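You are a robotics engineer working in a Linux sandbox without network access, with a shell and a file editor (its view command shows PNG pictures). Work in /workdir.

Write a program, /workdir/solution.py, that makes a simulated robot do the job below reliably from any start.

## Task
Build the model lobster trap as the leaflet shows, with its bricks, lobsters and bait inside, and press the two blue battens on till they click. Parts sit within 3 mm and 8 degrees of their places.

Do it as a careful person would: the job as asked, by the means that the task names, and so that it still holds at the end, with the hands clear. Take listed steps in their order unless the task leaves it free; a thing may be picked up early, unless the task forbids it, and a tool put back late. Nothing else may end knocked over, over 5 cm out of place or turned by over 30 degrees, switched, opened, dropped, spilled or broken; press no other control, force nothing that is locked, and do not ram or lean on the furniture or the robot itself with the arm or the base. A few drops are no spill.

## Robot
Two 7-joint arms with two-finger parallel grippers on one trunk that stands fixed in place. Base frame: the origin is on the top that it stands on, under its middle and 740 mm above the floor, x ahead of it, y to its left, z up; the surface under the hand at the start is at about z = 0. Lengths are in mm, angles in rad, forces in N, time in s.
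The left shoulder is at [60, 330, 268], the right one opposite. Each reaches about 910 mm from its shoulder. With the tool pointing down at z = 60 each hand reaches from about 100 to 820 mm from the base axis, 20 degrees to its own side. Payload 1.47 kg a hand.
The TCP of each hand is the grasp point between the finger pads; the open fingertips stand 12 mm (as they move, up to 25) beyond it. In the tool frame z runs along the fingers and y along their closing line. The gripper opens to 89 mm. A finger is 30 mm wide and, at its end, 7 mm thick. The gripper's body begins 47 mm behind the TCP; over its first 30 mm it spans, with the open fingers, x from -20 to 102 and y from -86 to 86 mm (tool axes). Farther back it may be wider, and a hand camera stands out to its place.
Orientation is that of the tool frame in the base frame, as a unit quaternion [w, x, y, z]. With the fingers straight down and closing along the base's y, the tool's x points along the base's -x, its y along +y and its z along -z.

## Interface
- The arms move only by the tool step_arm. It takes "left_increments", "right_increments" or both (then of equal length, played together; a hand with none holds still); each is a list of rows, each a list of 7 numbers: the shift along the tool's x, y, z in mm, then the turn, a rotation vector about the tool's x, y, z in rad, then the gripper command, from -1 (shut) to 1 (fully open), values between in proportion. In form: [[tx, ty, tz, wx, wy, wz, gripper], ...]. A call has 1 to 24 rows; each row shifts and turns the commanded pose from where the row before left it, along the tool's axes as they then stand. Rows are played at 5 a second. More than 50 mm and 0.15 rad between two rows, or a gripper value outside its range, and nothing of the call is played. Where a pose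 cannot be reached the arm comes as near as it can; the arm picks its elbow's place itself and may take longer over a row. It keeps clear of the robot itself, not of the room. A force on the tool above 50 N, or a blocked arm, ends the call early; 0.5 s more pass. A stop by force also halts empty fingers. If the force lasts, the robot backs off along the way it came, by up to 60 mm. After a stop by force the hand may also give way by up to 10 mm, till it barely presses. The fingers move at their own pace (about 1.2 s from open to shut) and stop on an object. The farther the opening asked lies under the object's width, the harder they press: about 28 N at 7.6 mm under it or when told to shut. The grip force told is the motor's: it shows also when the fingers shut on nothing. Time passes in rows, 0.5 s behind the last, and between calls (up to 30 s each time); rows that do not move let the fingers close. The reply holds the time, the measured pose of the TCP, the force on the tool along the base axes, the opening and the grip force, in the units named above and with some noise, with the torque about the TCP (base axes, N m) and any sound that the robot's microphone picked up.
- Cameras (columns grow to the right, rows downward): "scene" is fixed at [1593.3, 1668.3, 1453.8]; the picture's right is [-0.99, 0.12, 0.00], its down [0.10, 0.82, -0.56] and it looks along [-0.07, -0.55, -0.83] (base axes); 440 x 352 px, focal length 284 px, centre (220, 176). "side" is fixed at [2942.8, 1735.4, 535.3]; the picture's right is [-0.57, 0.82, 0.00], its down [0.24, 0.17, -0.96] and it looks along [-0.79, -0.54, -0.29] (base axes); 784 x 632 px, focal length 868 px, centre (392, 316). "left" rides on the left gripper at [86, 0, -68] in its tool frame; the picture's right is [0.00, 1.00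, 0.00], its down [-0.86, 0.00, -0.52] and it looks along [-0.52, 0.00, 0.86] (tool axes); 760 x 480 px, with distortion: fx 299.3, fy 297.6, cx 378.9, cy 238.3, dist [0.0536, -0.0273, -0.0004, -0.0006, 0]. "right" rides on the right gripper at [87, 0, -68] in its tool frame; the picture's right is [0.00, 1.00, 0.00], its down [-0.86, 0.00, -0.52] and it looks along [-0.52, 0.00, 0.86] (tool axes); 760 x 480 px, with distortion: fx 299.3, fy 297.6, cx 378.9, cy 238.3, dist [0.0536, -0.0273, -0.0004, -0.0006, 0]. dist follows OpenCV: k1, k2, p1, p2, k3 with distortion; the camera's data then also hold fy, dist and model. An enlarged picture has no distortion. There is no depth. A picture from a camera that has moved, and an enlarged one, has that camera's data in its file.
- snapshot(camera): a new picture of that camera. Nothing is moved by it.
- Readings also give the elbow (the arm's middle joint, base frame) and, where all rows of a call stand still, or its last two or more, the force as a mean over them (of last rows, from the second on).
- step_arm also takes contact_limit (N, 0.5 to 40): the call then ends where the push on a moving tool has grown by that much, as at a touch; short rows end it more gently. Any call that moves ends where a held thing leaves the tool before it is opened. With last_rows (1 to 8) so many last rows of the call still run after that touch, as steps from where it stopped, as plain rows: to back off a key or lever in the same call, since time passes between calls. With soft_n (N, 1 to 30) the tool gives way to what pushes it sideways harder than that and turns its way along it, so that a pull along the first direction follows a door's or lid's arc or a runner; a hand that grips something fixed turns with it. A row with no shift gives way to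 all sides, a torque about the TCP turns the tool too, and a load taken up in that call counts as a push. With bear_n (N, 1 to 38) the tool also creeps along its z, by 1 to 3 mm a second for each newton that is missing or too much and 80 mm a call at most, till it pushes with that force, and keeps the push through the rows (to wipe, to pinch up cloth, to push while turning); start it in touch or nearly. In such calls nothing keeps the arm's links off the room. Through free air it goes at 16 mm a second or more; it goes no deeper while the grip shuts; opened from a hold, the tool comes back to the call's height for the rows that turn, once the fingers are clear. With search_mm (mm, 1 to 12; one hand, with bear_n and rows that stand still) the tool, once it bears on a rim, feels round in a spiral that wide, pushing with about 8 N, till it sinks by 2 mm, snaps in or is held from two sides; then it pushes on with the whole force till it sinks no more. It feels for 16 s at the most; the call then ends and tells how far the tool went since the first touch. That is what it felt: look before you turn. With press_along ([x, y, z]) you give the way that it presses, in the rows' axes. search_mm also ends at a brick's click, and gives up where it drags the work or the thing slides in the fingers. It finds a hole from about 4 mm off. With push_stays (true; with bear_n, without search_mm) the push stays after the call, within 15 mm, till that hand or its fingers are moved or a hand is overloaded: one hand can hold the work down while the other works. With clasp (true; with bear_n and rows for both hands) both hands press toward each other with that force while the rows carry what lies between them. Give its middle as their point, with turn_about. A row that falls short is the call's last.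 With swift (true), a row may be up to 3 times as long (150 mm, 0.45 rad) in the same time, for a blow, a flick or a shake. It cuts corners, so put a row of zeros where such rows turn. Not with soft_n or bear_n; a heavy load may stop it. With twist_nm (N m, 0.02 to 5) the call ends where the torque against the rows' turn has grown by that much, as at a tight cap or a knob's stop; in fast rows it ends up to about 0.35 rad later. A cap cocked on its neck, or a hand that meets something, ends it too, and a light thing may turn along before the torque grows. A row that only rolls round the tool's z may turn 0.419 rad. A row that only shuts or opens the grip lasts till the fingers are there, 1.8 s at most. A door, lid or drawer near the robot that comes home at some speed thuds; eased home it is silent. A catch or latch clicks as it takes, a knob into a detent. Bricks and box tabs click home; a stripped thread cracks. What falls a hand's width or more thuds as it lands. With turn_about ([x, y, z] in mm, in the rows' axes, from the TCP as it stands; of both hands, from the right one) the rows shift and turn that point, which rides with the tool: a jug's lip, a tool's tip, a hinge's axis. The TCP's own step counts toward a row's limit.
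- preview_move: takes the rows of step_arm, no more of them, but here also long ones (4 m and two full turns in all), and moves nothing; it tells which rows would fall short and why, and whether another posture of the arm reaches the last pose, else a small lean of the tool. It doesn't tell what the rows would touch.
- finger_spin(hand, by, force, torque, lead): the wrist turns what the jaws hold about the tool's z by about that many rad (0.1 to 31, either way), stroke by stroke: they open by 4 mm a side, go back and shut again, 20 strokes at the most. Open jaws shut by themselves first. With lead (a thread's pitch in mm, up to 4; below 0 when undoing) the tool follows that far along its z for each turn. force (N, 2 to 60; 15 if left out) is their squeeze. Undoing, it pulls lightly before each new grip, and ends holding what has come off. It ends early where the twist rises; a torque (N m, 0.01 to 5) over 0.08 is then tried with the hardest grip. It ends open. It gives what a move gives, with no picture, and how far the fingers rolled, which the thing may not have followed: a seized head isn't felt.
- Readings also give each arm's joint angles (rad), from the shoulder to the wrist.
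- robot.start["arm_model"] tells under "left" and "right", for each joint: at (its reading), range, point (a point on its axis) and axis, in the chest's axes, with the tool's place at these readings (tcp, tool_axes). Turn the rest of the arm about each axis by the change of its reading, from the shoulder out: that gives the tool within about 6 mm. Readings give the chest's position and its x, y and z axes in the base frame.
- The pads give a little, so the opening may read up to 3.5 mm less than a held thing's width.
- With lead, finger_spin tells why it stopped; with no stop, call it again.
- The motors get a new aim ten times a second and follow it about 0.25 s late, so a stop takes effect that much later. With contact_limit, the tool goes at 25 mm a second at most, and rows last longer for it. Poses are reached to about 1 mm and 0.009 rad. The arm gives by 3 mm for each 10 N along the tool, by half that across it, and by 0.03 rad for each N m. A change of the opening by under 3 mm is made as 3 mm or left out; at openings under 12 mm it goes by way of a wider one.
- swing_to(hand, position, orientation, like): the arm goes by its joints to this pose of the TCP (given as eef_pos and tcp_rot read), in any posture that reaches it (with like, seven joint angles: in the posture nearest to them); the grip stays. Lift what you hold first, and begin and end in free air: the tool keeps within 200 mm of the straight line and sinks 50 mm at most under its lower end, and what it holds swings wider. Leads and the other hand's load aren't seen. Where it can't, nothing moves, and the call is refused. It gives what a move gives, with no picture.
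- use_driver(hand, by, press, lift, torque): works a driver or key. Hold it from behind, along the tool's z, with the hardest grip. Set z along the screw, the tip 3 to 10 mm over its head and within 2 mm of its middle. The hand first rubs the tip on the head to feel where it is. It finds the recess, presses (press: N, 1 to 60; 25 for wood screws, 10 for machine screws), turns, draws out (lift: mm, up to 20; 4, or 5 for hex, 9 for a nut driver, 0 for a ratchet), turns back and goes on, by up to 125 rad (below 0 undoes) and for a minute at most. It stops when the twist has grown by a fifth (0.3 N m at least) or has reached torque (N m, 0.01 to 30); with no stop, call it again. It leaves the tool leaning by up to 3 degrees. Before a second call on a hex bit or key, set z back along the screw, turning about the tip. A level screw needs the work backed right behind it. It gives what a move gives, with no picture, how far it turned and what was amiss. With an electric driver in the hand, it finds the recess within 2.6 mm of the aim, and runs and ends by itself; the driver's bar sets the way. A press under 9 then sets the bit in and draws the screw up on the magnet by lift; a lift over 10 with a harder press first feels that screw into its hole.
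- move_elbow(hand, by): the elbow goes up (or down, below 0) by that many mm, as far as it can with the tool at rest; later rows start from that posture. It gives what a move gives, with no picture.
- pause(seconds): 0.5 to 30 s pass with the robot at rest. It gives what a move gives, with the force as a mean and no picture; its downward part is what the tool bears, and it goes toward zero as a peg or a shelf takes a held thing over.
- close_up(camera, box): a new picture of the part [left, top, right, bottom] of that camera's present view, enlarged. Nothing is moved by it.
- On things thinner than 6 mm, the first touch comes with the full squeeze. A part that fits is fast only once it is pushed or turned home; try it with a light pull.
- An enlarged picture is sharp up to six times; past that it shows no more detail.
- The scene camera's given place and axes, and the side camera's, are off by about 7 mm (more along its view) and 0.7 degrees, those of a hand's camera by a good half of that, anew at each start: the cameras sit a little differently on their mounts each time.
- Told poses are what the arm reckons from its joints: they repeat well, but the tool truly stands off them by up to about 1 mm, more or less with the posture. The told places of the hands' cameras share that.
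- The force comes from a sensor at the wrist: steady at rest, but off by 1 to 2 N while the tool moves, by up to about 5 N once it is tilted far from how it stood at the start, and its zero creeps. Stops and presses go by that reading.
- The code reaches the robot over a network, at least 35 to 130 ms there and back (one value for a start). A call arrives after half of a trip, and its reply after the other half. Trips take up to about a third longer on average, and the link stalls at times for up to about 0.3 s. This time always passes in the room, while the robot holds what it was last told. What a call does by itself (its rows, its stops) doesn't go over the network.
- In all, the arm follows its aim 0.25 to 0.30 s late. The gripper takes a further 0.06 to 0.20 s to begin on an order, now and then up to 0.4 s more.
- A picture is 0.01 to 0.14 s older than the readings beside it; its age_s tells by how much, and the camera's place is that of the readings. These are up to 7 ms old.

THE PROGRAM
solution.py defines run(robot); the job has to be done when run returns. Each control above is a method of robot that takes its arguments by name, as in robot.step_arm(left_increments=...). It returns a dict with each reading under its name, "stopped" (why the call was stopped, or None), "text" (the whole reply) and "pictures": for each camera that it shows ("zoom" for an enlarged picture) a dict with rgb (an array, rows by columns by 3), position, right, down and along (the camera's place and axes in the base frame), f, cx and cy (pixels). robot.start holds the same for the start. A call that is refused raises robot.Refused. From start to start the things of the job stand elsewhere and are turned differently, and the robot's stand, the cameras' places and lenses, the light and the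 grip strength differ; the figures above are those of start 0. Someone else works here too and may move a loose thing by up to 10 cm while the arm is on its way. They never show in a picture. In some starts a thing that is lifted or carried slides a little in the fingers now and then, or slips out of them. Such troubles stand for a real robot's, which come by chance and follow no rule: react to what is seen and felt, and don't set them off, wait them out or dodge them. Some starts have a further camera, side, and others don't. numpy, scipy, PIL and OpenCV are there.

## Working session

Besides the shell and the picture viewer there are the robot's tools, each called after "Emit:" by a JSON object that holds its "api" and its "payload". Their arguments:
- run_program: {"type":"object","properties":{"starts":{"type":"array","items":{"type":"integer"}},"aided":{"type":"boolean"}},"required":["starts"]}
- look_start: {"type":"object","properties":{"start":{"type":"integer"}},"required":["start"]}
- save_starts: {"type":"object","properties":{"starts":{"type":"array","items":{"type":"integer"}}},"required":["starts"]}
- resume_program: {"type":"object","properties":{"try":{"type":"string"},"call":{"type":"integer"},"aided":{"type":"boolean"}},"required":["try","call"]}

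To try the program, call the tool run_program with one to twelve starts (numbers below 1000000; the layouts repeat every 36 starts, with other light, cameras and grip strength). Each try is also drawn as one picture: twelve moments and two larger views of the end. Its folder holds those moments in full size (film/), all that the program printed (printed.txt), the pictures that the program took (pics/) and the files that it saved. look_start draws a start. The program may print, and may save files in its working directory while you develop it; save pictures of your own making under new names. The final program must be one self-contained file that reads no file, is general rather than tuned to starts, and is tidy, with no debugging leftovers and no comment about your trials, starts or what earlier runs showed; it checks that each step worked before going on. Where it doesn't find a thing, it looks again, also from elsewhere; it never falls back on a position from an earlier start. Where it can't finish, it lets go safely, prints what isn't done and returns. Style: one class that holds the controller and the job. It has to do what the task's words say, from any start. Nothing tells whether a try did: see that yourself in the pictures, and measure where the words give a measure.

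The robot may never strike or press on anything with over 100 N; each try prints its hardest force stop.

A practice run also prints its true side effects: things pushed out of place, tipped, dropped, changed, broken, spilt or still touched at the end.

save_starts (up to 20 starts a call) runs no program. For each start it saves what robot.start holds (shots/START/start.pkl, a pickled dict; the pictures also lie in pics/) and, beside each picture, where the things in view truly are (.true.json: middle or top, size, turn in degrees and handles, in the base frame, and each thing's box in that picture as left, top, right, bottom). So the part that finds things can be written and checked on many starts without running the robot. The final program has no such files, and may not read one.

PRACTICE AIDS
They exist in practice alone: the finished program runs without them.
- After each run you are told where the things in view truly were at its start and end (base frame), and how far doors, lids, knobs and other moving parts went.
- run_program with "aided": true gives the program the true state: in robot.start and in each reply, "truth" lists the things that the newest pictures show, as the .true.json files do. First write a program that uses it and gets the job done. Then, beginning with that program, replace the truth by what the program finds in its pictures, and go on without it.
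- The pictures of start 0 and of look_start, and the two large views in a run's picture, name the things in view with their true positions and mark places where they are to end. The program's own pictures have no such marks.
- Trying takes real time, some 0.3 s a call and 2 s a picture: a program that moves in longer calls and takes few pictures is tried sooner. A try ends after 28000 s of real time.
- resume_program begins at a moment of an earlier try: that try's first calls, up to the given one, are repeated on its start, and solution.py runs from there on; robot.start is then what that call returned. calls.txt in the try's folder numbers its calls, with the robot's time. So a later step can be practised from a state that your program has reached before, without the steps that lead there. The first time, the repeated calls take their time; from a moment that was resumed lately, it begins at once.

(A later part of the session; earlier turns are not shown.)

```bash
cd /workdir; cat > truthsum.py <<'E'
import json,glob,pickle,sys
for s in range(36):
    seen={}
    for f in glob.glob(f'shots/{s}/pics/*.true.json'):
        for t in json.load(open(f))['things']:
            seen[(t['name'],tuple(t['centre']))]=t
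    st=pickle.load(open(f'shots/{s}/start.pkl','rb'))
    print('==',s,list(st['pictures']),st['left_eef_pos'],st['right_eef_pos'],st['chest position'])
    by={}
    for (n,c),t in sorted(seen.items()):
        by.setdefault(n,[]).append('(%d,%d,%d y%d)'%(*c,t['yaw']))
    print('   ','; '.join(n+' '+''.join(v) for n,v in by.items()))
E
python3 truthsum.py
```

```text
== 0 ['scene', 'right', 'left', 'side'] [413.2, 432.2, 327.1] [462.1, -2.5, 317.2] [0.2, 0.0, 267.9]
    bait bead (565,425,32 y90); ballast brick (560,270,27 y90)(560,355,27 y90); end frame (435,265,61 y90)(435,355,61 y90); model buoy (584,575,15 y179); net frame (435,310,53 y90); side panel (383,-234,52 y90)(433,-234,52 y90); top lath (491,-234,30 y90)(537,-234,30 y90)(583,-234,30 y90)(629,-233,30 y90); toy lobster (635,290,21 y90)(635,400,21 y90); trap floor (495,69,23 y166)
== 1 ['scene', 'right', 'left', 'side'] [404.6, 411.0, 265.1] [527.2, -0.7, 262.6] [0.1, -0.1, 268.1]
    bait bead (508,397,32 y-115); ballast brick (514,315,27 y-28)(690,332,9 y86); end frame (403,351,61 y91)(404,261,61 y91); model buoy (532,472,53 y91); net frame (403,306,53 y91); side panel (386,-245,52 y88)(436,-247,52 y88); top lath (494,-249,30 y88)(540,-251,30 y88)(586,-253,30 y88)(632,-255,30 y88); toy lobster (602,398,21 y91)(604,288,21 y91); trap floor (495,60,23 y79)
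== 2 ['scene', 'right', 'left', 'side'] [395.4, 240.2, 338.2] [380.8, -94.5, 309.4] [-0.1, 0.0, 267.8]
    bait bead (557,331,32 y-96); ballast brick (543,170,27 y157)(708,317,9 y94); end frame (431,168,61 y87)(436,258,61 y87); model buoy (573,370,53 y87); net frame (433,213,53 y87); side panel (384,-352,52 y90)(434,-352,52 y90); top lath (492,-352,30 y90)(538,-352,30 y90)(584,-353,30 y90)(630,-353,30 y90); toy lobster (632,182,21 y87)(638,292,21 y87); trap floor (477,-39,23 y91)
== 3 ['scene', 'right', 'left', 'side'] [393.8, 242.4, 292.3] [300.5, -498.5, 429.4] [0.0, 0.2, 267.7]
    bait bead (240,276,32 y135); ballast brick (286,223,27 y135)(413,315,12 y-46); end frame (198,134,61 y135)(262,71,61 y135); model buoy (205,311,53 y135); net frame (230,102,53 y135); side panel (583,-304,52 y132)(620,-270,52 y132); top lath (663,-232,30 y132)(697,-201,30 y132)(731,-170,30 y132)(765,-139,30 y132); toy lobster (307,308,21 y135)(385,230,21 y135); trap floor (441,-24,23 y143)
== 4 ['scene', 'right', 'left', 'side'] [416.8, 365.0, 294.0] [387.4, -55.4, 299.7] [-0.0, -0.1, 268.0]
    bait bead (561,414,32 y-80); ballast brick (560,270,27 y90)(560,355,27 y90); end frame (435,265,61 y90)(435,355,61 y90); model buoy (619,574,15 y-1); net frame (435,310,53 y90); side panel (398,-253,52 y90)(448,-253,52 y90); top lath (506,-253,30 y90)(552,-253,30 y90)(598,-253,30 y90)(644,-253,30 y90); toy lobster (635,290,21 y90)(635,400,21 y90); trap floor (511,76,23 y95)
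== 5 ['scene', 'right', 'left', 'side'] [406.0, 346.3, 292.2] [383.1, -83.6, 346.2] [0.1, -0.1, 267.9]
    bait bead (552,407,32 y-155); ballast brick (560,220,27 y90)(582,309,27 y-96); end frame (435,215,61 y90)(435,305,61 y90); model buoy (599,507,15 y-28); net frame (435,260,53 y90); side panel (386,-266,52 y88)(436,-267,52 y88); top lath (494,-269,30 y88)(540,-270,30 y88)(586,-272,30 y88)(632,-273,30 y88); toy lobster (635,240,21 y90)(635,350,21 y90); trap floor (525,27,23 y87)
== 6 ['scene', 'right', 'left', 'side'] [401.4, 317.0, 337.4] [458.7, -59.8, 273.3] [0.1, -0.2, 267.9]
    bait bead (539,455,32 y-131); ballast brick (560,270,27 y90)(566,328,27 y-169); end frame (435,265,61 y90)(435,355,61 y90); model buoy (569,577,15 y-1); net frame (435,310,53 y90); side panel (400,-247,52 y88)(450,-249,52 y88); top lath (508,-251,30 y88)(554,-252,30 y88)(600,-254,30 y88)(646,-255,30 y88); toy lobster (635,290,21 y90)(635,400,21 y90); trap floor (563,51,23 y5)
== 7 ['scene', 'right', 'left', 'side'] [391.2, 363.1, 285.7] [462.7, -13.9, 337.4] [-0.0, -0.1, 268.0]
    bait bead (561,422,32 y87); ballast brick (533,313,27 y-68)(708,259,12 y-93); end frame (423,270,61 y87)(427,359,61 y87); model buoy (564,472,53 y87); net frame (425,314,53 y87); side panel (382,-249,52 y91)(432,-248,52 y91); top lath (490,-247,30 y91)(536,-246,30 y91)(582,-244,30 y91)(628,-243,30 y91); toy lobster (624,284,21 y87)(630,394,21 y87); trap floor (474,54,23 y100)
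== 8 ['scene', 'right', 'left', 'side'] [422.3, 189.6, 295.5] [342.7, -188.2, 341.8] [0.1, 0.0, 267.9]
    bait bead (565,225,32 y90); ballast brick (546,141,27 y-75)(560,70,27 y90); end frame (435,65,61 y90)(435,155,61 y90); model buoy (565,275,53 y90); net frame (435,110,53 y90); side panel (382,-424,52 y88)(431,-425,52 y88); top lath (489,-427,30 y88)(535,-428,30 y88)(581,-429,30 y88)(627,-430,30 y88); toy lobster (635,90,21 y90)(635,200,21 y90); trap floor (503,-123,23 y157)
== 9 ['scene', 'right', 'left', 'side'] [428.7, 330.5, 289.2] [462.7, -14.4, 250.4] [0.2, -0.1, 268.1]
    bait bead (530,434,32 y41); ballast brick (512,214,9 y178)(546,370,27 y95); end frame (422,359,61 y95)(430,269,61 y95); model buoy (540,490,53 y95); net frame (426,314,53 y95); side panel (378,-235,52 y90)(428,-235,52 y90); top lath (486,-235,30 y90)(532,-235,30 y90)(578,-235,30 y90)(624,-235,30 y90); toy lobster (617,422,21 y95)(627,313,21 y95); trap floor (505,66,23 y89)
== 10 ['scene', 'right', 'left', 'side'] [351.6, 173.1, 345.3] [369.0, -131.3, 344.8] [-0.1, -0.0, 267.9]
    bait bead (547,322,32 y88); ballast brick (528,238,27 y5)(681,381,22 y152); end frame (410,168,61 y88)(414,257,61 y88); model buoy (549,372,53 y88); net frame (412,212,53 y88); side panel (388,-319,52 y87)(438,-322,52 y87); top lath (496,-325,30 y87)(542,-328,30 y87)(588,-330,30 y87)(634,-332,30 y87); toy lobster (611,184,21 y88)(616,294,21 y88); trap floor (473,-33,23 y90)
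== 11 ['scene', 'right', 'left', 'side'] [312.2, 235.8, 240.8] [542.9, -15.5, 274.5] [-0.3, -0.0, 267.8]
    bait bead (565,425,32 y90); ballast brick (560,270,27 y90)(560,355,27 y90); end frame (435,265,61 y90)(435,355,61 y90); model buoy (565,475,53 y90); net frame (435,310,53 y90); side panel (379,-209,52 y97)(429,-203,52 y97); top lath (487,-196,30 y97)(532,-191,30 y97)(578,-185,30 y97)(624,-180,30 y97); toy lobster (635,290,21 y90)(635,400,21 y90); trap floor (539,86,23 y-3)
== 12 ['scene', 'right', 'left', 'side'] [405.4, 223.9, 288.7] [378.3, -101.6, 309.1] [0.1, -0.0, 267.8]
    bait bead (581,350,32 y64); ballast brick (564,255,27 y91)(565,170,27 y91); end frame (439,252,61 y91)(440,162,61 y91); model buoy (639,478,15 y-105); net frame (440,207,53 y91); side panel (387,-345,52 y88)(437,-347,52 y88); top lath (495,-349,30 y88)(541,-351,30 y88)(587,-352,30 y88)(633,-354,30 y88); toy lobster (638,301,21 y91)(640,191,21 y91); trap floor (491,-45,23 y88)
== 13 ['scene', 'right', 'left', 'side'] [524.2, 392.9, 248.7] [512.0, 14.2, 307.0] [0.0, 0.1, 268.1]
    bait bead (543,419,32 y-107); ballast brick (560,270,27 y90)(560,355,27 y90); end frame (435,265,61 y90)(435,355,61 y90); model buoy (619,472,33 y20); net frame (435,310,53 y90); side panel (386,-227,52 y91)(436,-226,52 y91); top lath (494,-226,30 y91)(540,-225,30 y91)(586,-224,30 y91)(632,-224,30 y91); toy lobster (635,290,21 y90)(635,400,21 y90); trap floor (486,71,23 y83)
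== 14 ['scene', 'right', 'left', 'side'] [375.2, 271.2, 312.6] [387.9, -54.2, 331.4] [0.0, 0.0, 268.1]
    bait bead (531,428,32 y-101); ballast brick (560,270,27 y90)(560,355,27 y90); end frame (435,265,61 y90)(435,355,61 y90); model buoy (565,475,53 y90); net frame (435,310,53 y90); side panel (392,-242,52 y93)(442,-240,52 y93); top lath (500,-237,30 y93)(546,-235,30 y93)(592,-233,30 y93)(638,-231,30 y93); toy lobster (635,290,21 y90)(635,400,21 y90); trap floor (490,58,23 y91)
== 15 ['scene', 'right', 'left', 'side'] [370.4, 277.5, 348.2] [461.6, -32.7, 314.3] [0.1, -0.2, 268.0]
    bait bead (565,425,32 y90); ballast brick (543,200,12 y-174)(560,355,27 y90); end frame (435,265,61 y90)(435,355,61 y90); model buoy (636,472,33 y43); net frame (435,310,53 y90); side panel (382,-228,52 y90)(432,-228,52 y90); top lath (490,-229,30 y90)(536,-229,30 y90)(582,-229,30 y90)(628,-229,30 y90); toy lobster (635,290,21 y90)(635,400,21 y90); trap floor (525,55,23 y89)
== 16 ['scene', 'right', 'left', 'side'] [449.1, 289.1, 243.7] [375.9, -110.0, 306.1] [0.1, -0.0, 267.9]
    bait bead (565,325,32 y90); ballast brick (560,170,27 y90)(560,255,27 y90); end frame (435,165,61 y90)(435,255,61 y90); model buoy (565,375,53 y90); net frame (435,210,53 y90); side panel (395,-332,52 y86)(445,-336,52 y86); top lath (503,-340,30 y86)(549,-344,30 y86)(595,-347,30 y86)(641,-351,30 y86); toy lobster (635,190,21 y90)(635,300,21 y90); trap floor (522,-24,23 y85)
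== 17 ['scene', 'right', 'left', 'side'] [408.6, 344.1, 294.0] [549.8, -330.4, 216.3] [-0.2, 0.0, 267.9]
    bait bead (547,433,32 y94); ballast brick (468,535,12 y-174)(553,327,27 y-7); end frame (422,355,61 y94)(428,265,61 y94); model buoy (544,483,53 y94); net frame (425,310,53 y94); side panel (381,-220,52 y91)(431,-219,52 y91); top lath (489,-218,30 y91)(535,-218,30 y91)(581,-217,30 y91)(627,-216,30 y91); toy lobster (618,413,21 y94)(626,303,21 y94); trap floor (530,76,23 y90)
== 18 ['scene', 'right', 'left', 'side'] [336.0, 201.3, 346.6] [374.5, -115.1, 315.6] [-0.0, 0.1, 268.0]
    bait bead (567,328,32 y93); ballast brick (551,149,27 y101)(566,258,27 y93); end frame (441,252,61 y93)(445,162,61 y93); model buoy (564,378,53 y93); net frame (443,207,53 y93); side panel (393,-333,52 y85)(443,-337,52 y85); top lath (501,-343,30 y85)(546,-347,30 y85)(592,-351,30 y85)(638,-356,30 y85); toy lobster (638,307,21 y93)(644,198,21 y93); trap floor (502,-49,23 y89)
== 19 ['scene', 'right', 'left', 'side'] [387.5, 252.8, 288.9] [432.7, -163.6, 254.2] [-0.2, -0.1, 268.0]
    bait bead (548,305,32 y106); ballast brick (551,141,27 y-151)(569,249,27 y88); end frame (441,163,61 y88)(444,253,61 y88); model buoy (557,462,15 y-4); net frame (442,208,53 y88); side panel (378,-330,52 y87)(428,-332,52 y87); top lath (486,-335,30 y87)(532,-338,30 y87)(578,-340,30 y87)(624,-343,30 y87); toy lobster (642,182,21 y88)(645,292,21 y88); trap floor (503,-40,23 y96)
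== 20 ['scene', 'right', 'left', 'side'] [349.2, 757.6, 258.3] [379.7, -96.6, 294.8] [0.0, 0.2, 268.0]
    bait bead (565,375,32 y90); ballast brick (560,220,27 y90)(560,291,27 y-15); end frame (435,215,61 y90)(435,305,61 y90); model buoy (565,425,53 y90); net frame (435,260,53 y90); side panel (379,-277,52 y83)(429,-284,52 y83); top lath (486,-291,30 y83)(532,-297,30 y83)(578,-303,30 y83)(623,-309,30 y83); toy lobster (635,240,21 y90)(635,350,21 y90); trap floor (503,18,23 y86)
== 21 ['scene', 'right', 'left', 'side'] [431.8, 167.3, 248.8] [421.2, -191.8, 315.8] [0.0, -0.0, 267.9]
    bait bead (576,236,32 y114); ballast brick (559,175,27 y-99)(560,70,27 y90); end frame (435,65,61 y90)(435,155,61 y90); model buoy (623,279,33 y-135); net frame (435,110,53 y90); side panel (389,-422,52 y91)(439,-421,52 y91); top lath (497,-420,30 y91)(543,-419,30 y91)(589,-418,30 y91)(635,-418,30 y91); toy lobster (635,90,21 y90)(635,200,21 y90); trap floor (550,-111,23 y-168)
== 22 ['scene', 'right', 'left', 'side'] [445.8, 461.1, 279.6] [555.3, -4.3, 243.0] [0.1, 0.0, 267.8]
    bait bead (543,435,32 y94); ballast brick (543,365,27 y94)(692,298,14 y102); end frame (418,356,61 y94)(425,266,61 y94); model buoy (539,485,53 y94); net frame (422,311,53 y94); side panel (381,-259,52 y93)(431,-256,52 y93); top lath (489,-253,30 y93)(535,-251,30 y93)(581,-248,30 y93)(627,-246,30 y93); toy lobster (614,416,21 y94)(623,306,21 y94); trap floor (519,51,23 y90)
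== 23 ['scene', 'right', 'left', 'side'] [411.0, 212.6, 276.3] [449.1, -112.3, 269.7] [-0.1, 0.0, 268.0]
    bait bead (240,276,32 y135); ballast brick (286,223,27 y135)(359,127,27 y125); end frame (198,134,61 y135)(262,71,61 y135); model buoy (205,311,53 y135); net frame (230,103,53 y135); side panel (583,-315,52 y142)(614,-275,52 y142); top lath (649,-230,30 y142)(677,-193,30 y142)(705,-157,30 y142)(733,-120,30 y142); toy lobster (307,308,21 y135)(385,230,21 y135); trap floor (461,7,23 y-129)
== 24 ['scene', 'right', 'left', 'side'] [383.1, 259.3, 348.3] [452.1, -97.4, 248.2] [0.0, -0.1, 268.2]
    bait bead (553,331,32 y93); ballast brick (552,261,27 y93)(566,170,27 y115); end frame (427,254,61 y93)(433,164,61 y93); model buoy (550,381,53 y93); net frame (430,209,53 y93); side panel (385,-332,52 y84)(435,-337,52 y84); top lath (493,-343,30 y84)(538,-348,30 y84)(584,-353,30 y84)(630,-357,30 y84); toy lobster (625,311,21 y93)(631,201,21 y93); trap floor (499,-47,23 y92)
== 25 ['scene', 'right', 'left', 'side'] [392.3, 245.6, 327.5] [386.8, -63.8, 341.2] [0.1, 0.1, 268.1]
    bait bead (583,228,32 y92); ballast brick (547,290,27 y75)(712,311,12 y-77); end frame (435,215,61 y90)(435,305,61 y90); model buoy (558,508,15 y3); net frame (435,260,53 y90); side panel (380,-274,52 y88)(430,-275,52 y88); top lath (488,-277,30 y88)(534,-278,30 y88)(580,-280,30 y88)(626,-281,30 y88); toy lobster (635,240,21 y90)(635,350,21 y90); trap floor (524,16,23 y85)
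== 26 ['scene', 'right', 'left', 'side'] [473.4, 342.4, 247.1] [461.7, -29.7, 286.6] [0.1, -0.1, 268.0]
    bait bead (577,266,32 y-156); ballast brick (560,344,27 y87)(684,467,27 y11); end frame (431,260,61 y87)(435,350,61 y87); model buoy (571,464,53 y87); net frame (433,305,53 y87); side panel (385,-229,52 y89)(435,-229,52 y89); top lath (493,-230,30 y89)(539,-231,30 y89)(585,-232,30 y89)(631,-233,30 y89); toy lobster (632,276,21 y87)(637,386,21 y87); trap floor (483,52,23 y89)
== 27 ['scene', 'right', 'left', 'side'] [431.8, 313.9, 253.8] [446.0, -125.9, 265.1] [0.1, -0.2, 268.1]
    bait bead (564,307,32 y-2); ballast brick (544,166,27 y89)(545,251,27 y89); end frame (419,162,61 y89)(420,252,61 y89); model buoy (552,371,53 y89); net frame (419,207,53 y89); side panel (388,-331,52 y92)(438,-330,52 y92); top lath (496,-328,30 y92)(542,-327,30 y92)(588,-325,30 y92)(634,-324,30 y92); toy lobster (619,185,21 y89)(621,295,21 y89); trap floor (456,-44,23 y4)
== 28 ['scene', 'right', 'left', 'side'] [405.4, 223.4, 265.3] [449.6, -107.7, 256.2] [0.1, -0.2, 268.0]
    bait bead (539,314,32 y-88); ballast brick (560,240,27 y-134)(708,350,12 y-96); end frame (423,170,61 y88)(425,260,61 y88); model buoy (559,376,53 y88); net frame (424,215,53 y88); side panel (386,-360,52 y98)(435,-354,52 y98); top lath (493,-346,30 y98)(539,-340,30 y98)(584,-334,30 y98)(630,-328,30 y98); toy lobster (623,189,21 y88)(627,299,21 y88); trap floor (485,-28,23 y93)
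== 29 ['scene', 'right', 'left', 'side'] [448.6, 257.9, 263.5] [378.6, -99.3, 321.2] [-0.0, -0.0, 268.1]
    bait bead (541,318,32 y46); ballast brick (560,170,27 y90)(560,255,27 y90); end frame (435,165,61 y90)(435,255,61 y90); model buoy (618,459,15 y177); net frame (435,210,53 y90); side panel (386,-333,52 y84)(435,-339,52 y84); top lath (493,-345,30 y84)(539,-350,30 y84)(584,-355,30 y84)(630,-360,30 y84); toy lobster (635,190,21 y90)(635,300,21 y90); trap floor (580,-59,23 y1)
== 30 ['scene', 'right', 'left', 'side'] [318.1, 635.6, 256.3] [382.7, -83.6, 338.0] [0.1, -0.0, 268.0]
    bait bead (573,354,32 y-122); ballast brick (540,227,27 y171)(555,170,27 y92); end frame (428,251,61 y92)(431,161,61 y92); model buoy (626,386,33 y-130); net frame (429,206,53 y92); side panel (379,-335,52 y85)(428,-340,52 y85); top lath (486,-345,30 y85)(532,-349,30 y85)(578,-353,30 y85)(624,-357,30 y85); toy lobster (627,302,21 y92)(630,192,21 y92); trap floor (474,-41,23 y87)
== 31 ['scene', 'right', 'left', 'side'] [473.0, 433.0, 268.9] [462.3, -27.5, 261.2] [0.0, 0.1, 268.1]
    bait bead (565,425,32 y90); ballast brick (560,355,27 y90)(719,425,12 y95); end frame (435,265,61 y90)(435,355,61 y90); model buoy (565,475,53 y90); net frame (435,310,53 y90); side panel (384,-199,52 y82)(434,-206,52 y82); top lath (491,-215,30 y82)(537,-222,30 y82)(582,-228,30 y82)(628,-235,30 y82); toy lobster (635,290,21 y90)(635,400,21 y90); trap floor (503,72,23 y175)
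== 32 ['scene', 'right', 'left', 'side'] [414.9, 299.3, 348.2] [462.6, -6.5, 315.6] [0.0, -0.1, 268.0]
    bait bead (540,427,32 y-73); ballast brick (564,320,27 y-98)(686,246,20 y169); end frame (420,267,61 y90)(420,357,61 y90); model buoy (550,477,53 y90); net frame (420,312,53 y90); side panel (379,-255,52 y90)(429,-255,52 y90); top lath (487,-255,30 y90)(533,-255,30 y90)(579,-255,30 y90)(625,-255,30 y90); toy lobster (620,292,21 y90)(620,402,21 y90); trap floor (539,61,23 y84)
== 33 ['scene', 'right', 'left', 'side'] [353.7, 167.8, 324.0] [371.6, -123.6, 343.1] [0.1, 0.1, 268.0]
    bait bead (543,326,32 y-144); ballast brick (560,255,27 y90)(569,149,27 y143); end frame (435,165,61 y90)(435,255,61 y90); model buoy (565,375,53 y90); net frame (435,210,53 y90); side panel (399,-348,52 y89)(449,-348,52 y89); top lath (507,-349,30 y89)(553,-350,30 y89)(599,-350,30 y89)(645,-351,30 y89); toy lobster (635,190,21 y90)(635,300,21 y90); trap floor (529,-46,23 y74)
== 34 ['scene', 'right', 'left', 'side'] [395.6, 406.6, 332.2] [456.4, -77.8, 262.1] [0.0, -0.1, 267.8]
    bait bead (565,420,32 y87); ballast brick (556,350,27 y87)(624,193,12 y174); end frame (427,267,61 y87)(432,357,61 y87); model buoy (568,470,53 y87); net frame (429,312,53 y87); side panel (380,-206,52 y89)(430,-207,52 y89); top lath (488,-208,30 y89)(534,-209,30 y89)(580,-210,30 y89)(626,-212,30 y89); toy lobster (628,281,21 y87)(634,391,21 y87); trap floor (573,71,23 y-178)
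== 35 ['scene', 'right', 'left', 'side'] [427.6, 177.1, 253.3] [431.3, -167.2, 244.3] [-0.0, 0.1, 268.0]
    bait bead (573,183,32 y-91); ballast brick (560,224,27 y10)(569,116,27 y-144); end frame (435,115,61 y90)(435,205,61 y90); model buoy (575,429,15 y-2); net frame (435,160,53 y90); side panel (381,-382,52 y92)(431,-381,52 y92); top lath (489,-379,30 y92)(535,-377,30 y92)(581,-375,30 y92)(627,-374,30 y92); toy lobster (635,140,21 y90)(635,250,21 y90); trap floor (490,-85,23 y90)
```

```bash
cd /workdir; cat > solution.py <<'E'
import numpy as np, cv2
def run(robot):
    def sv(n,r):
        p=r['pictures']
        for k,v in p.items():
            cv2.imwrite(f'{n}_{k}.png',v['rgb'][:,:,::-1])
        print(n,r['text'][:300],{k:(v['rgb'].shape,v['f'],v['cx'],v['cy']) for k,v in p.items()})
    sv('leaf',robot.close_up(camera='side',box=[375,118,500,210]))
    sv('tab',robot.close_up(camera='side',box=[260,150,540,260]))
    sv('sc',robot.close_up(camera='scene',box=[280,20,440,180]))
    sv('r1',robot.close_up(camera='right',box=[330,10,570,270]))
    sv('r2',robot.close_up(camera='right',box=[0,30,330,290]))
    sv('l1',robot.close_up(camera='left',box=[170,80,440,310]))
E
```

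```text
(no output)
```

Emit:
{"api": "run_program", "payload": {"starts": [0], "aided": true}}

```text
start 0: the program ran to its end; ended at 1 s after 6 calls; force stops 0; side effects: none; picture: runs/003_start0/film.png
truly, at the start (base frame, mm): trap floor middle [495.0, 69.0, 23.0], turned 166.0 degrees; side panel middle [433.0, -234.0, 52.0], turned 90.0 degrees; side panel middle [383.0, -234.0, 52.0], turned 90.0 degrees; top lath middle [629.0, -233.0, 30.0], turned 90.0 degrees; top lath middle [583.0, -234.0, 30.0], turned 90.0 degrees; top lath middle [537.0, -234.0, 30.0], turned 90.0 degrees; top lath middle [491.0, -234.0, 30.0], turned 90.0 degrees; end frame middle [435.0, 265.0, 61.0], turned 90.0 degrees; end frame middle [435.0, 355.0, 61.0], turned 90.0 degrees; net frame middle [435.0, 310.0, 53.0], turned 90.0 degrees; ballast brick middle [560.0, 270.0, 27.0], turned 90.0 degrees; toy lobster middle [635.0, 290.0, 21.0], turned 90.0 degrees; ballast brick middle [560.0, 355.0, 27.0], turned 90.0 degrees; toy lobster middle [635.0, 400.0, 21.0], turned 90.0 degrees; bait bead middle [565.0, 425.0, 32.0], turned 90.0 degrees; model buoy middle [584.0, 575.0, 15.0], turned 179.0 degrees
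truly, at the end (base frame, mm): trap floor middle [495.0, 69.0, 23.0], turned 166.0 degrees; side panel middle [433.0, -234.0, 52.0], turned 90.0 degrees; side panel middle [383.0, -234.0, 52.0], turned 90.0 degrees; top lath middle [629.0, -233.0, 30.0], turned 90.0 degrees; top lath middle [583.0, -234.0, 30.0], turned 90.0 degrees; top lath middle [537.0, -234.0, 30.0], turned 90.0 degrees; top lath middle [491.0, -234.0, 30.0], turned 90.0 degrees; end frame middle [435.0, 265.0, 61.0], turned 90.0 degrees; end frame middle [435.0, 355.0, 61.0], turned 90.0 degrees; net frame middle [435.0, 310.0, 53.0], turned 90.0 degrees; ballast brick middle [560.0, 270.0, 27.0], turned 90.0 degrees; toy lobster middle [635.0, 290.0, 21.0], turned 90.0 degrees; ballast brick middle [560.0, 355.0, 27.0], turned 90.0 degrees; toy lobster middle [635.0, 400.0, 21.0], turned 90.0 degrees; bait bead middle [565.0, 425.0, 32.0], turned 90.0 degrees; model buoy middle [584.0, 575.0, 15.0], turned 179.0 degrees
leaf 6.27 times; it has an f, cx and cy of its own {'zoom': ((632, 784, 3), 5445.4, 106.6, 1269.3)}
tab 2.80 times; it has an f, cx and cy of its own {'zoom': ((632, 784, 3), 2431.0, 369.6, 626.8)}
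sc 2.20 times; it has an f, cx and cy of its own {'zoom': ((352, 440, 3), 624.2, -44.0, 343.2)}
r1 1.87 times; it has an f, cx and cy of its own {'zoom': ((479, 760, 3), 559.5, 249.7, 419.4)}
r2 1.82 times; it has an f, cx and cy of its own {'zoom': ((479, 760, 3), 546.2, 737.1, 384.3)}
l1 2.09 times; it has an f, cx and cy of its own {'zoom': ((479, 760, 3), 626.8, 530.4, 328.6)}
```

```bash
cd /workdir; ls -R runs/003_start0; cat runs/003_start0/calls.txt
```

```text
runs/003_start0:
calls.txt
film
film.png
l1_zoom.png
leaf_zoom.png
pics
printed.txt
r1_zoom.png
r2_zoom.png
sc_zoom.png
solution.py
tab_zoom.png

runs/003_start0/film:
00_0s.png
01_0s.png
02_0s.png
03_0s.png
04_0s.png
05_0s.png
06_1s.png
07_1s.png
08_1s.png
09_1s.png
10_1s.png
11_1s.png

runs/003_start0/pics:
000_left.json
000_left.png
000_right.json
000_right.png
000_scene.json
000_scene.png
000_side.json
000_side.png
001_zoom.json
001_zoom.png
002_zoom.json
002_zoom.png
003_zoom.json
003_zoom.png
004_zoom.json
004_zoom.png
005_zoom.json
005_zoom.png
006_zoom.json
006_zoom.png
1 0.1 s close_up
2 0.2 s close_up
3 0.4 s close_up
4 0.5 s close_up
5 0.6 s close_up
6 0.7 s close_up
```

View /workdir/runs/003_start0/leaf_zoom.png

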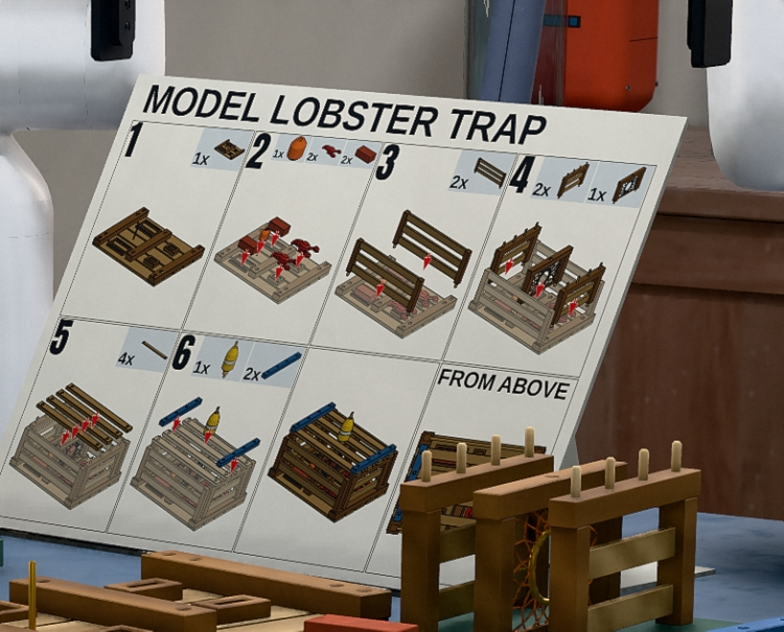

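View /workdir/runs/003_start0/film.png

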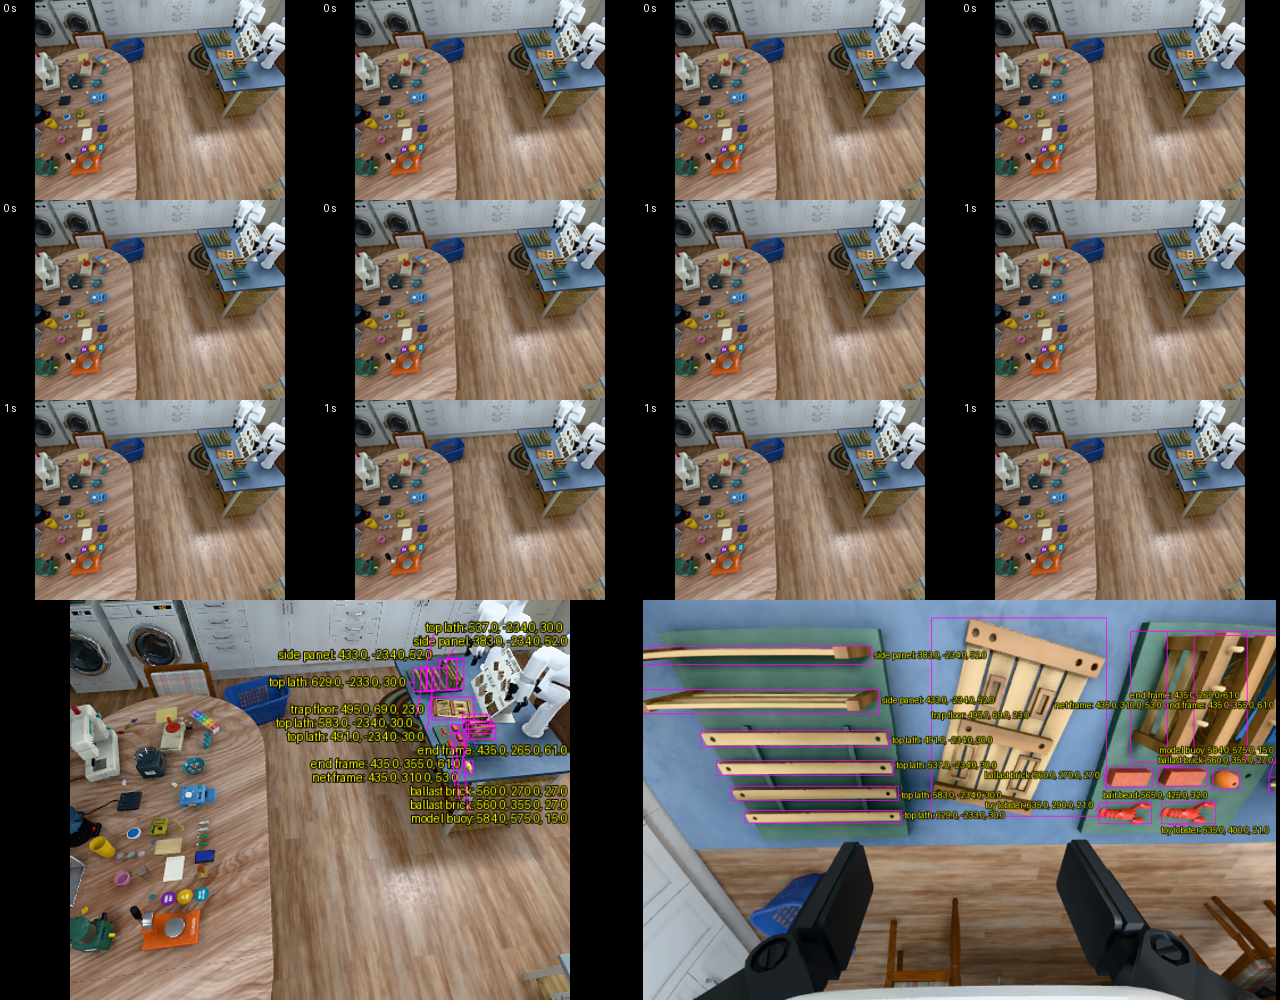

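View /workdir/runs/003_start0/r1_zoom.png

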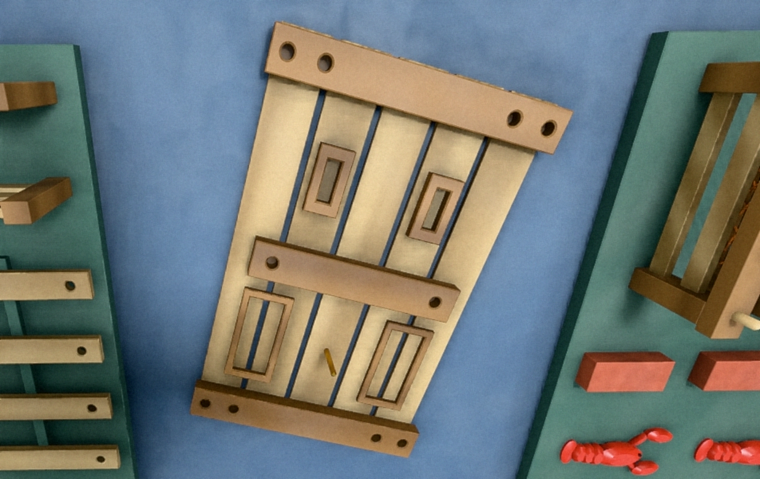

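View /workdir/runs/003_start0/r2_zoom.png

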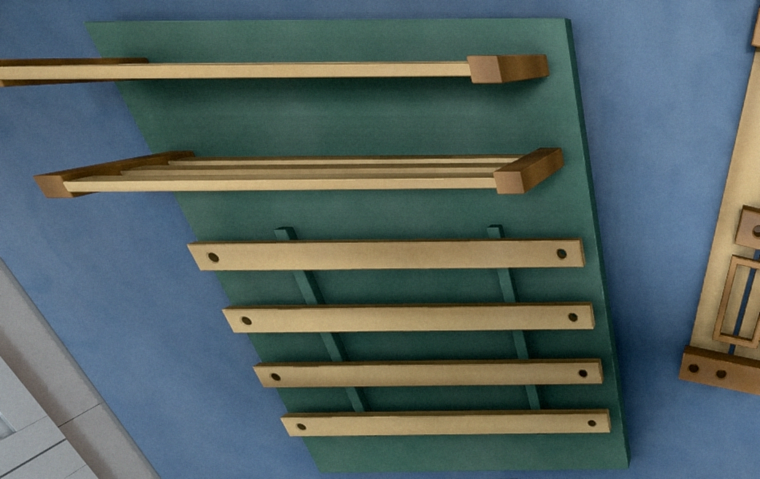

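View /workdir/runs/003_start0/l1_zoom.png

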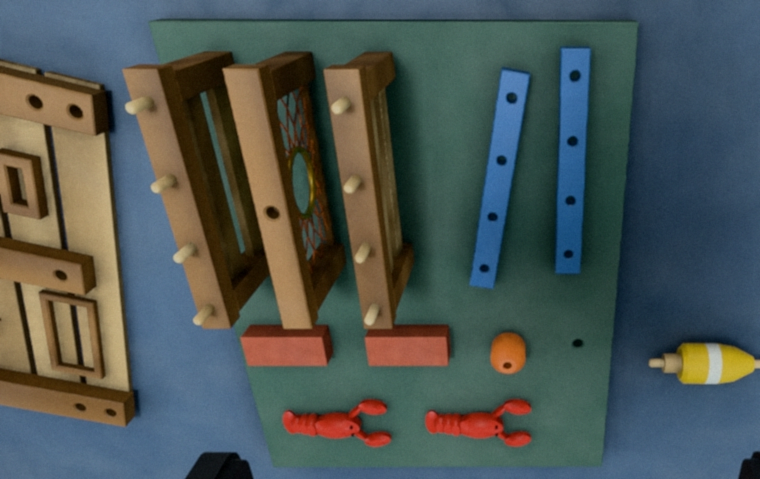

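View /workdir/runs/003_start0/tab_zoom.png

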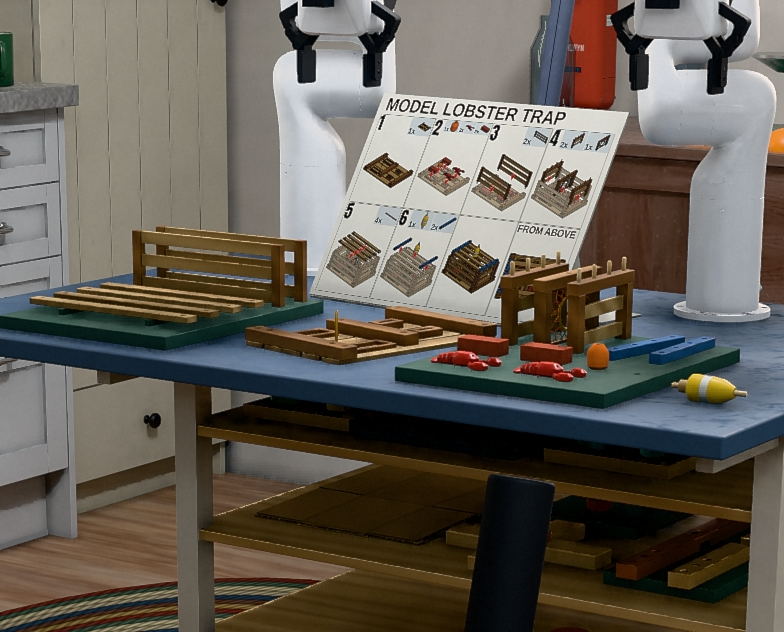

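```bash
cd /workdir; mkdir -p v; cat > mont.py <<'E'
import cv2,sys,numpy as np,pickle
ss=list(map(int,sys.argv[2:]))
rows=[]
for s in ss:
    st=pickle.load(open(f'shots/{s}/start.pkl','rb'))
    r=np.hstack([st['pictures'][c]['rgb'][:340,:,::-1] for c in ('right','left')]).copy()
    cv2.putText(r,str(s),(10,30),0,1,(0,255,255),2)
    rows.append(r)
cv2.imwrite(sys.argv[1],np.vstack(rows))
E
python3 mont.py v/a.png 1 2 3 5; python3 mont.py v/b.png 6 7 8 10; python3 mont.py v/c.png 13 17 21 23;python3 mont.py v/d.png 25 26 30 32
```

```text
(no output)
```

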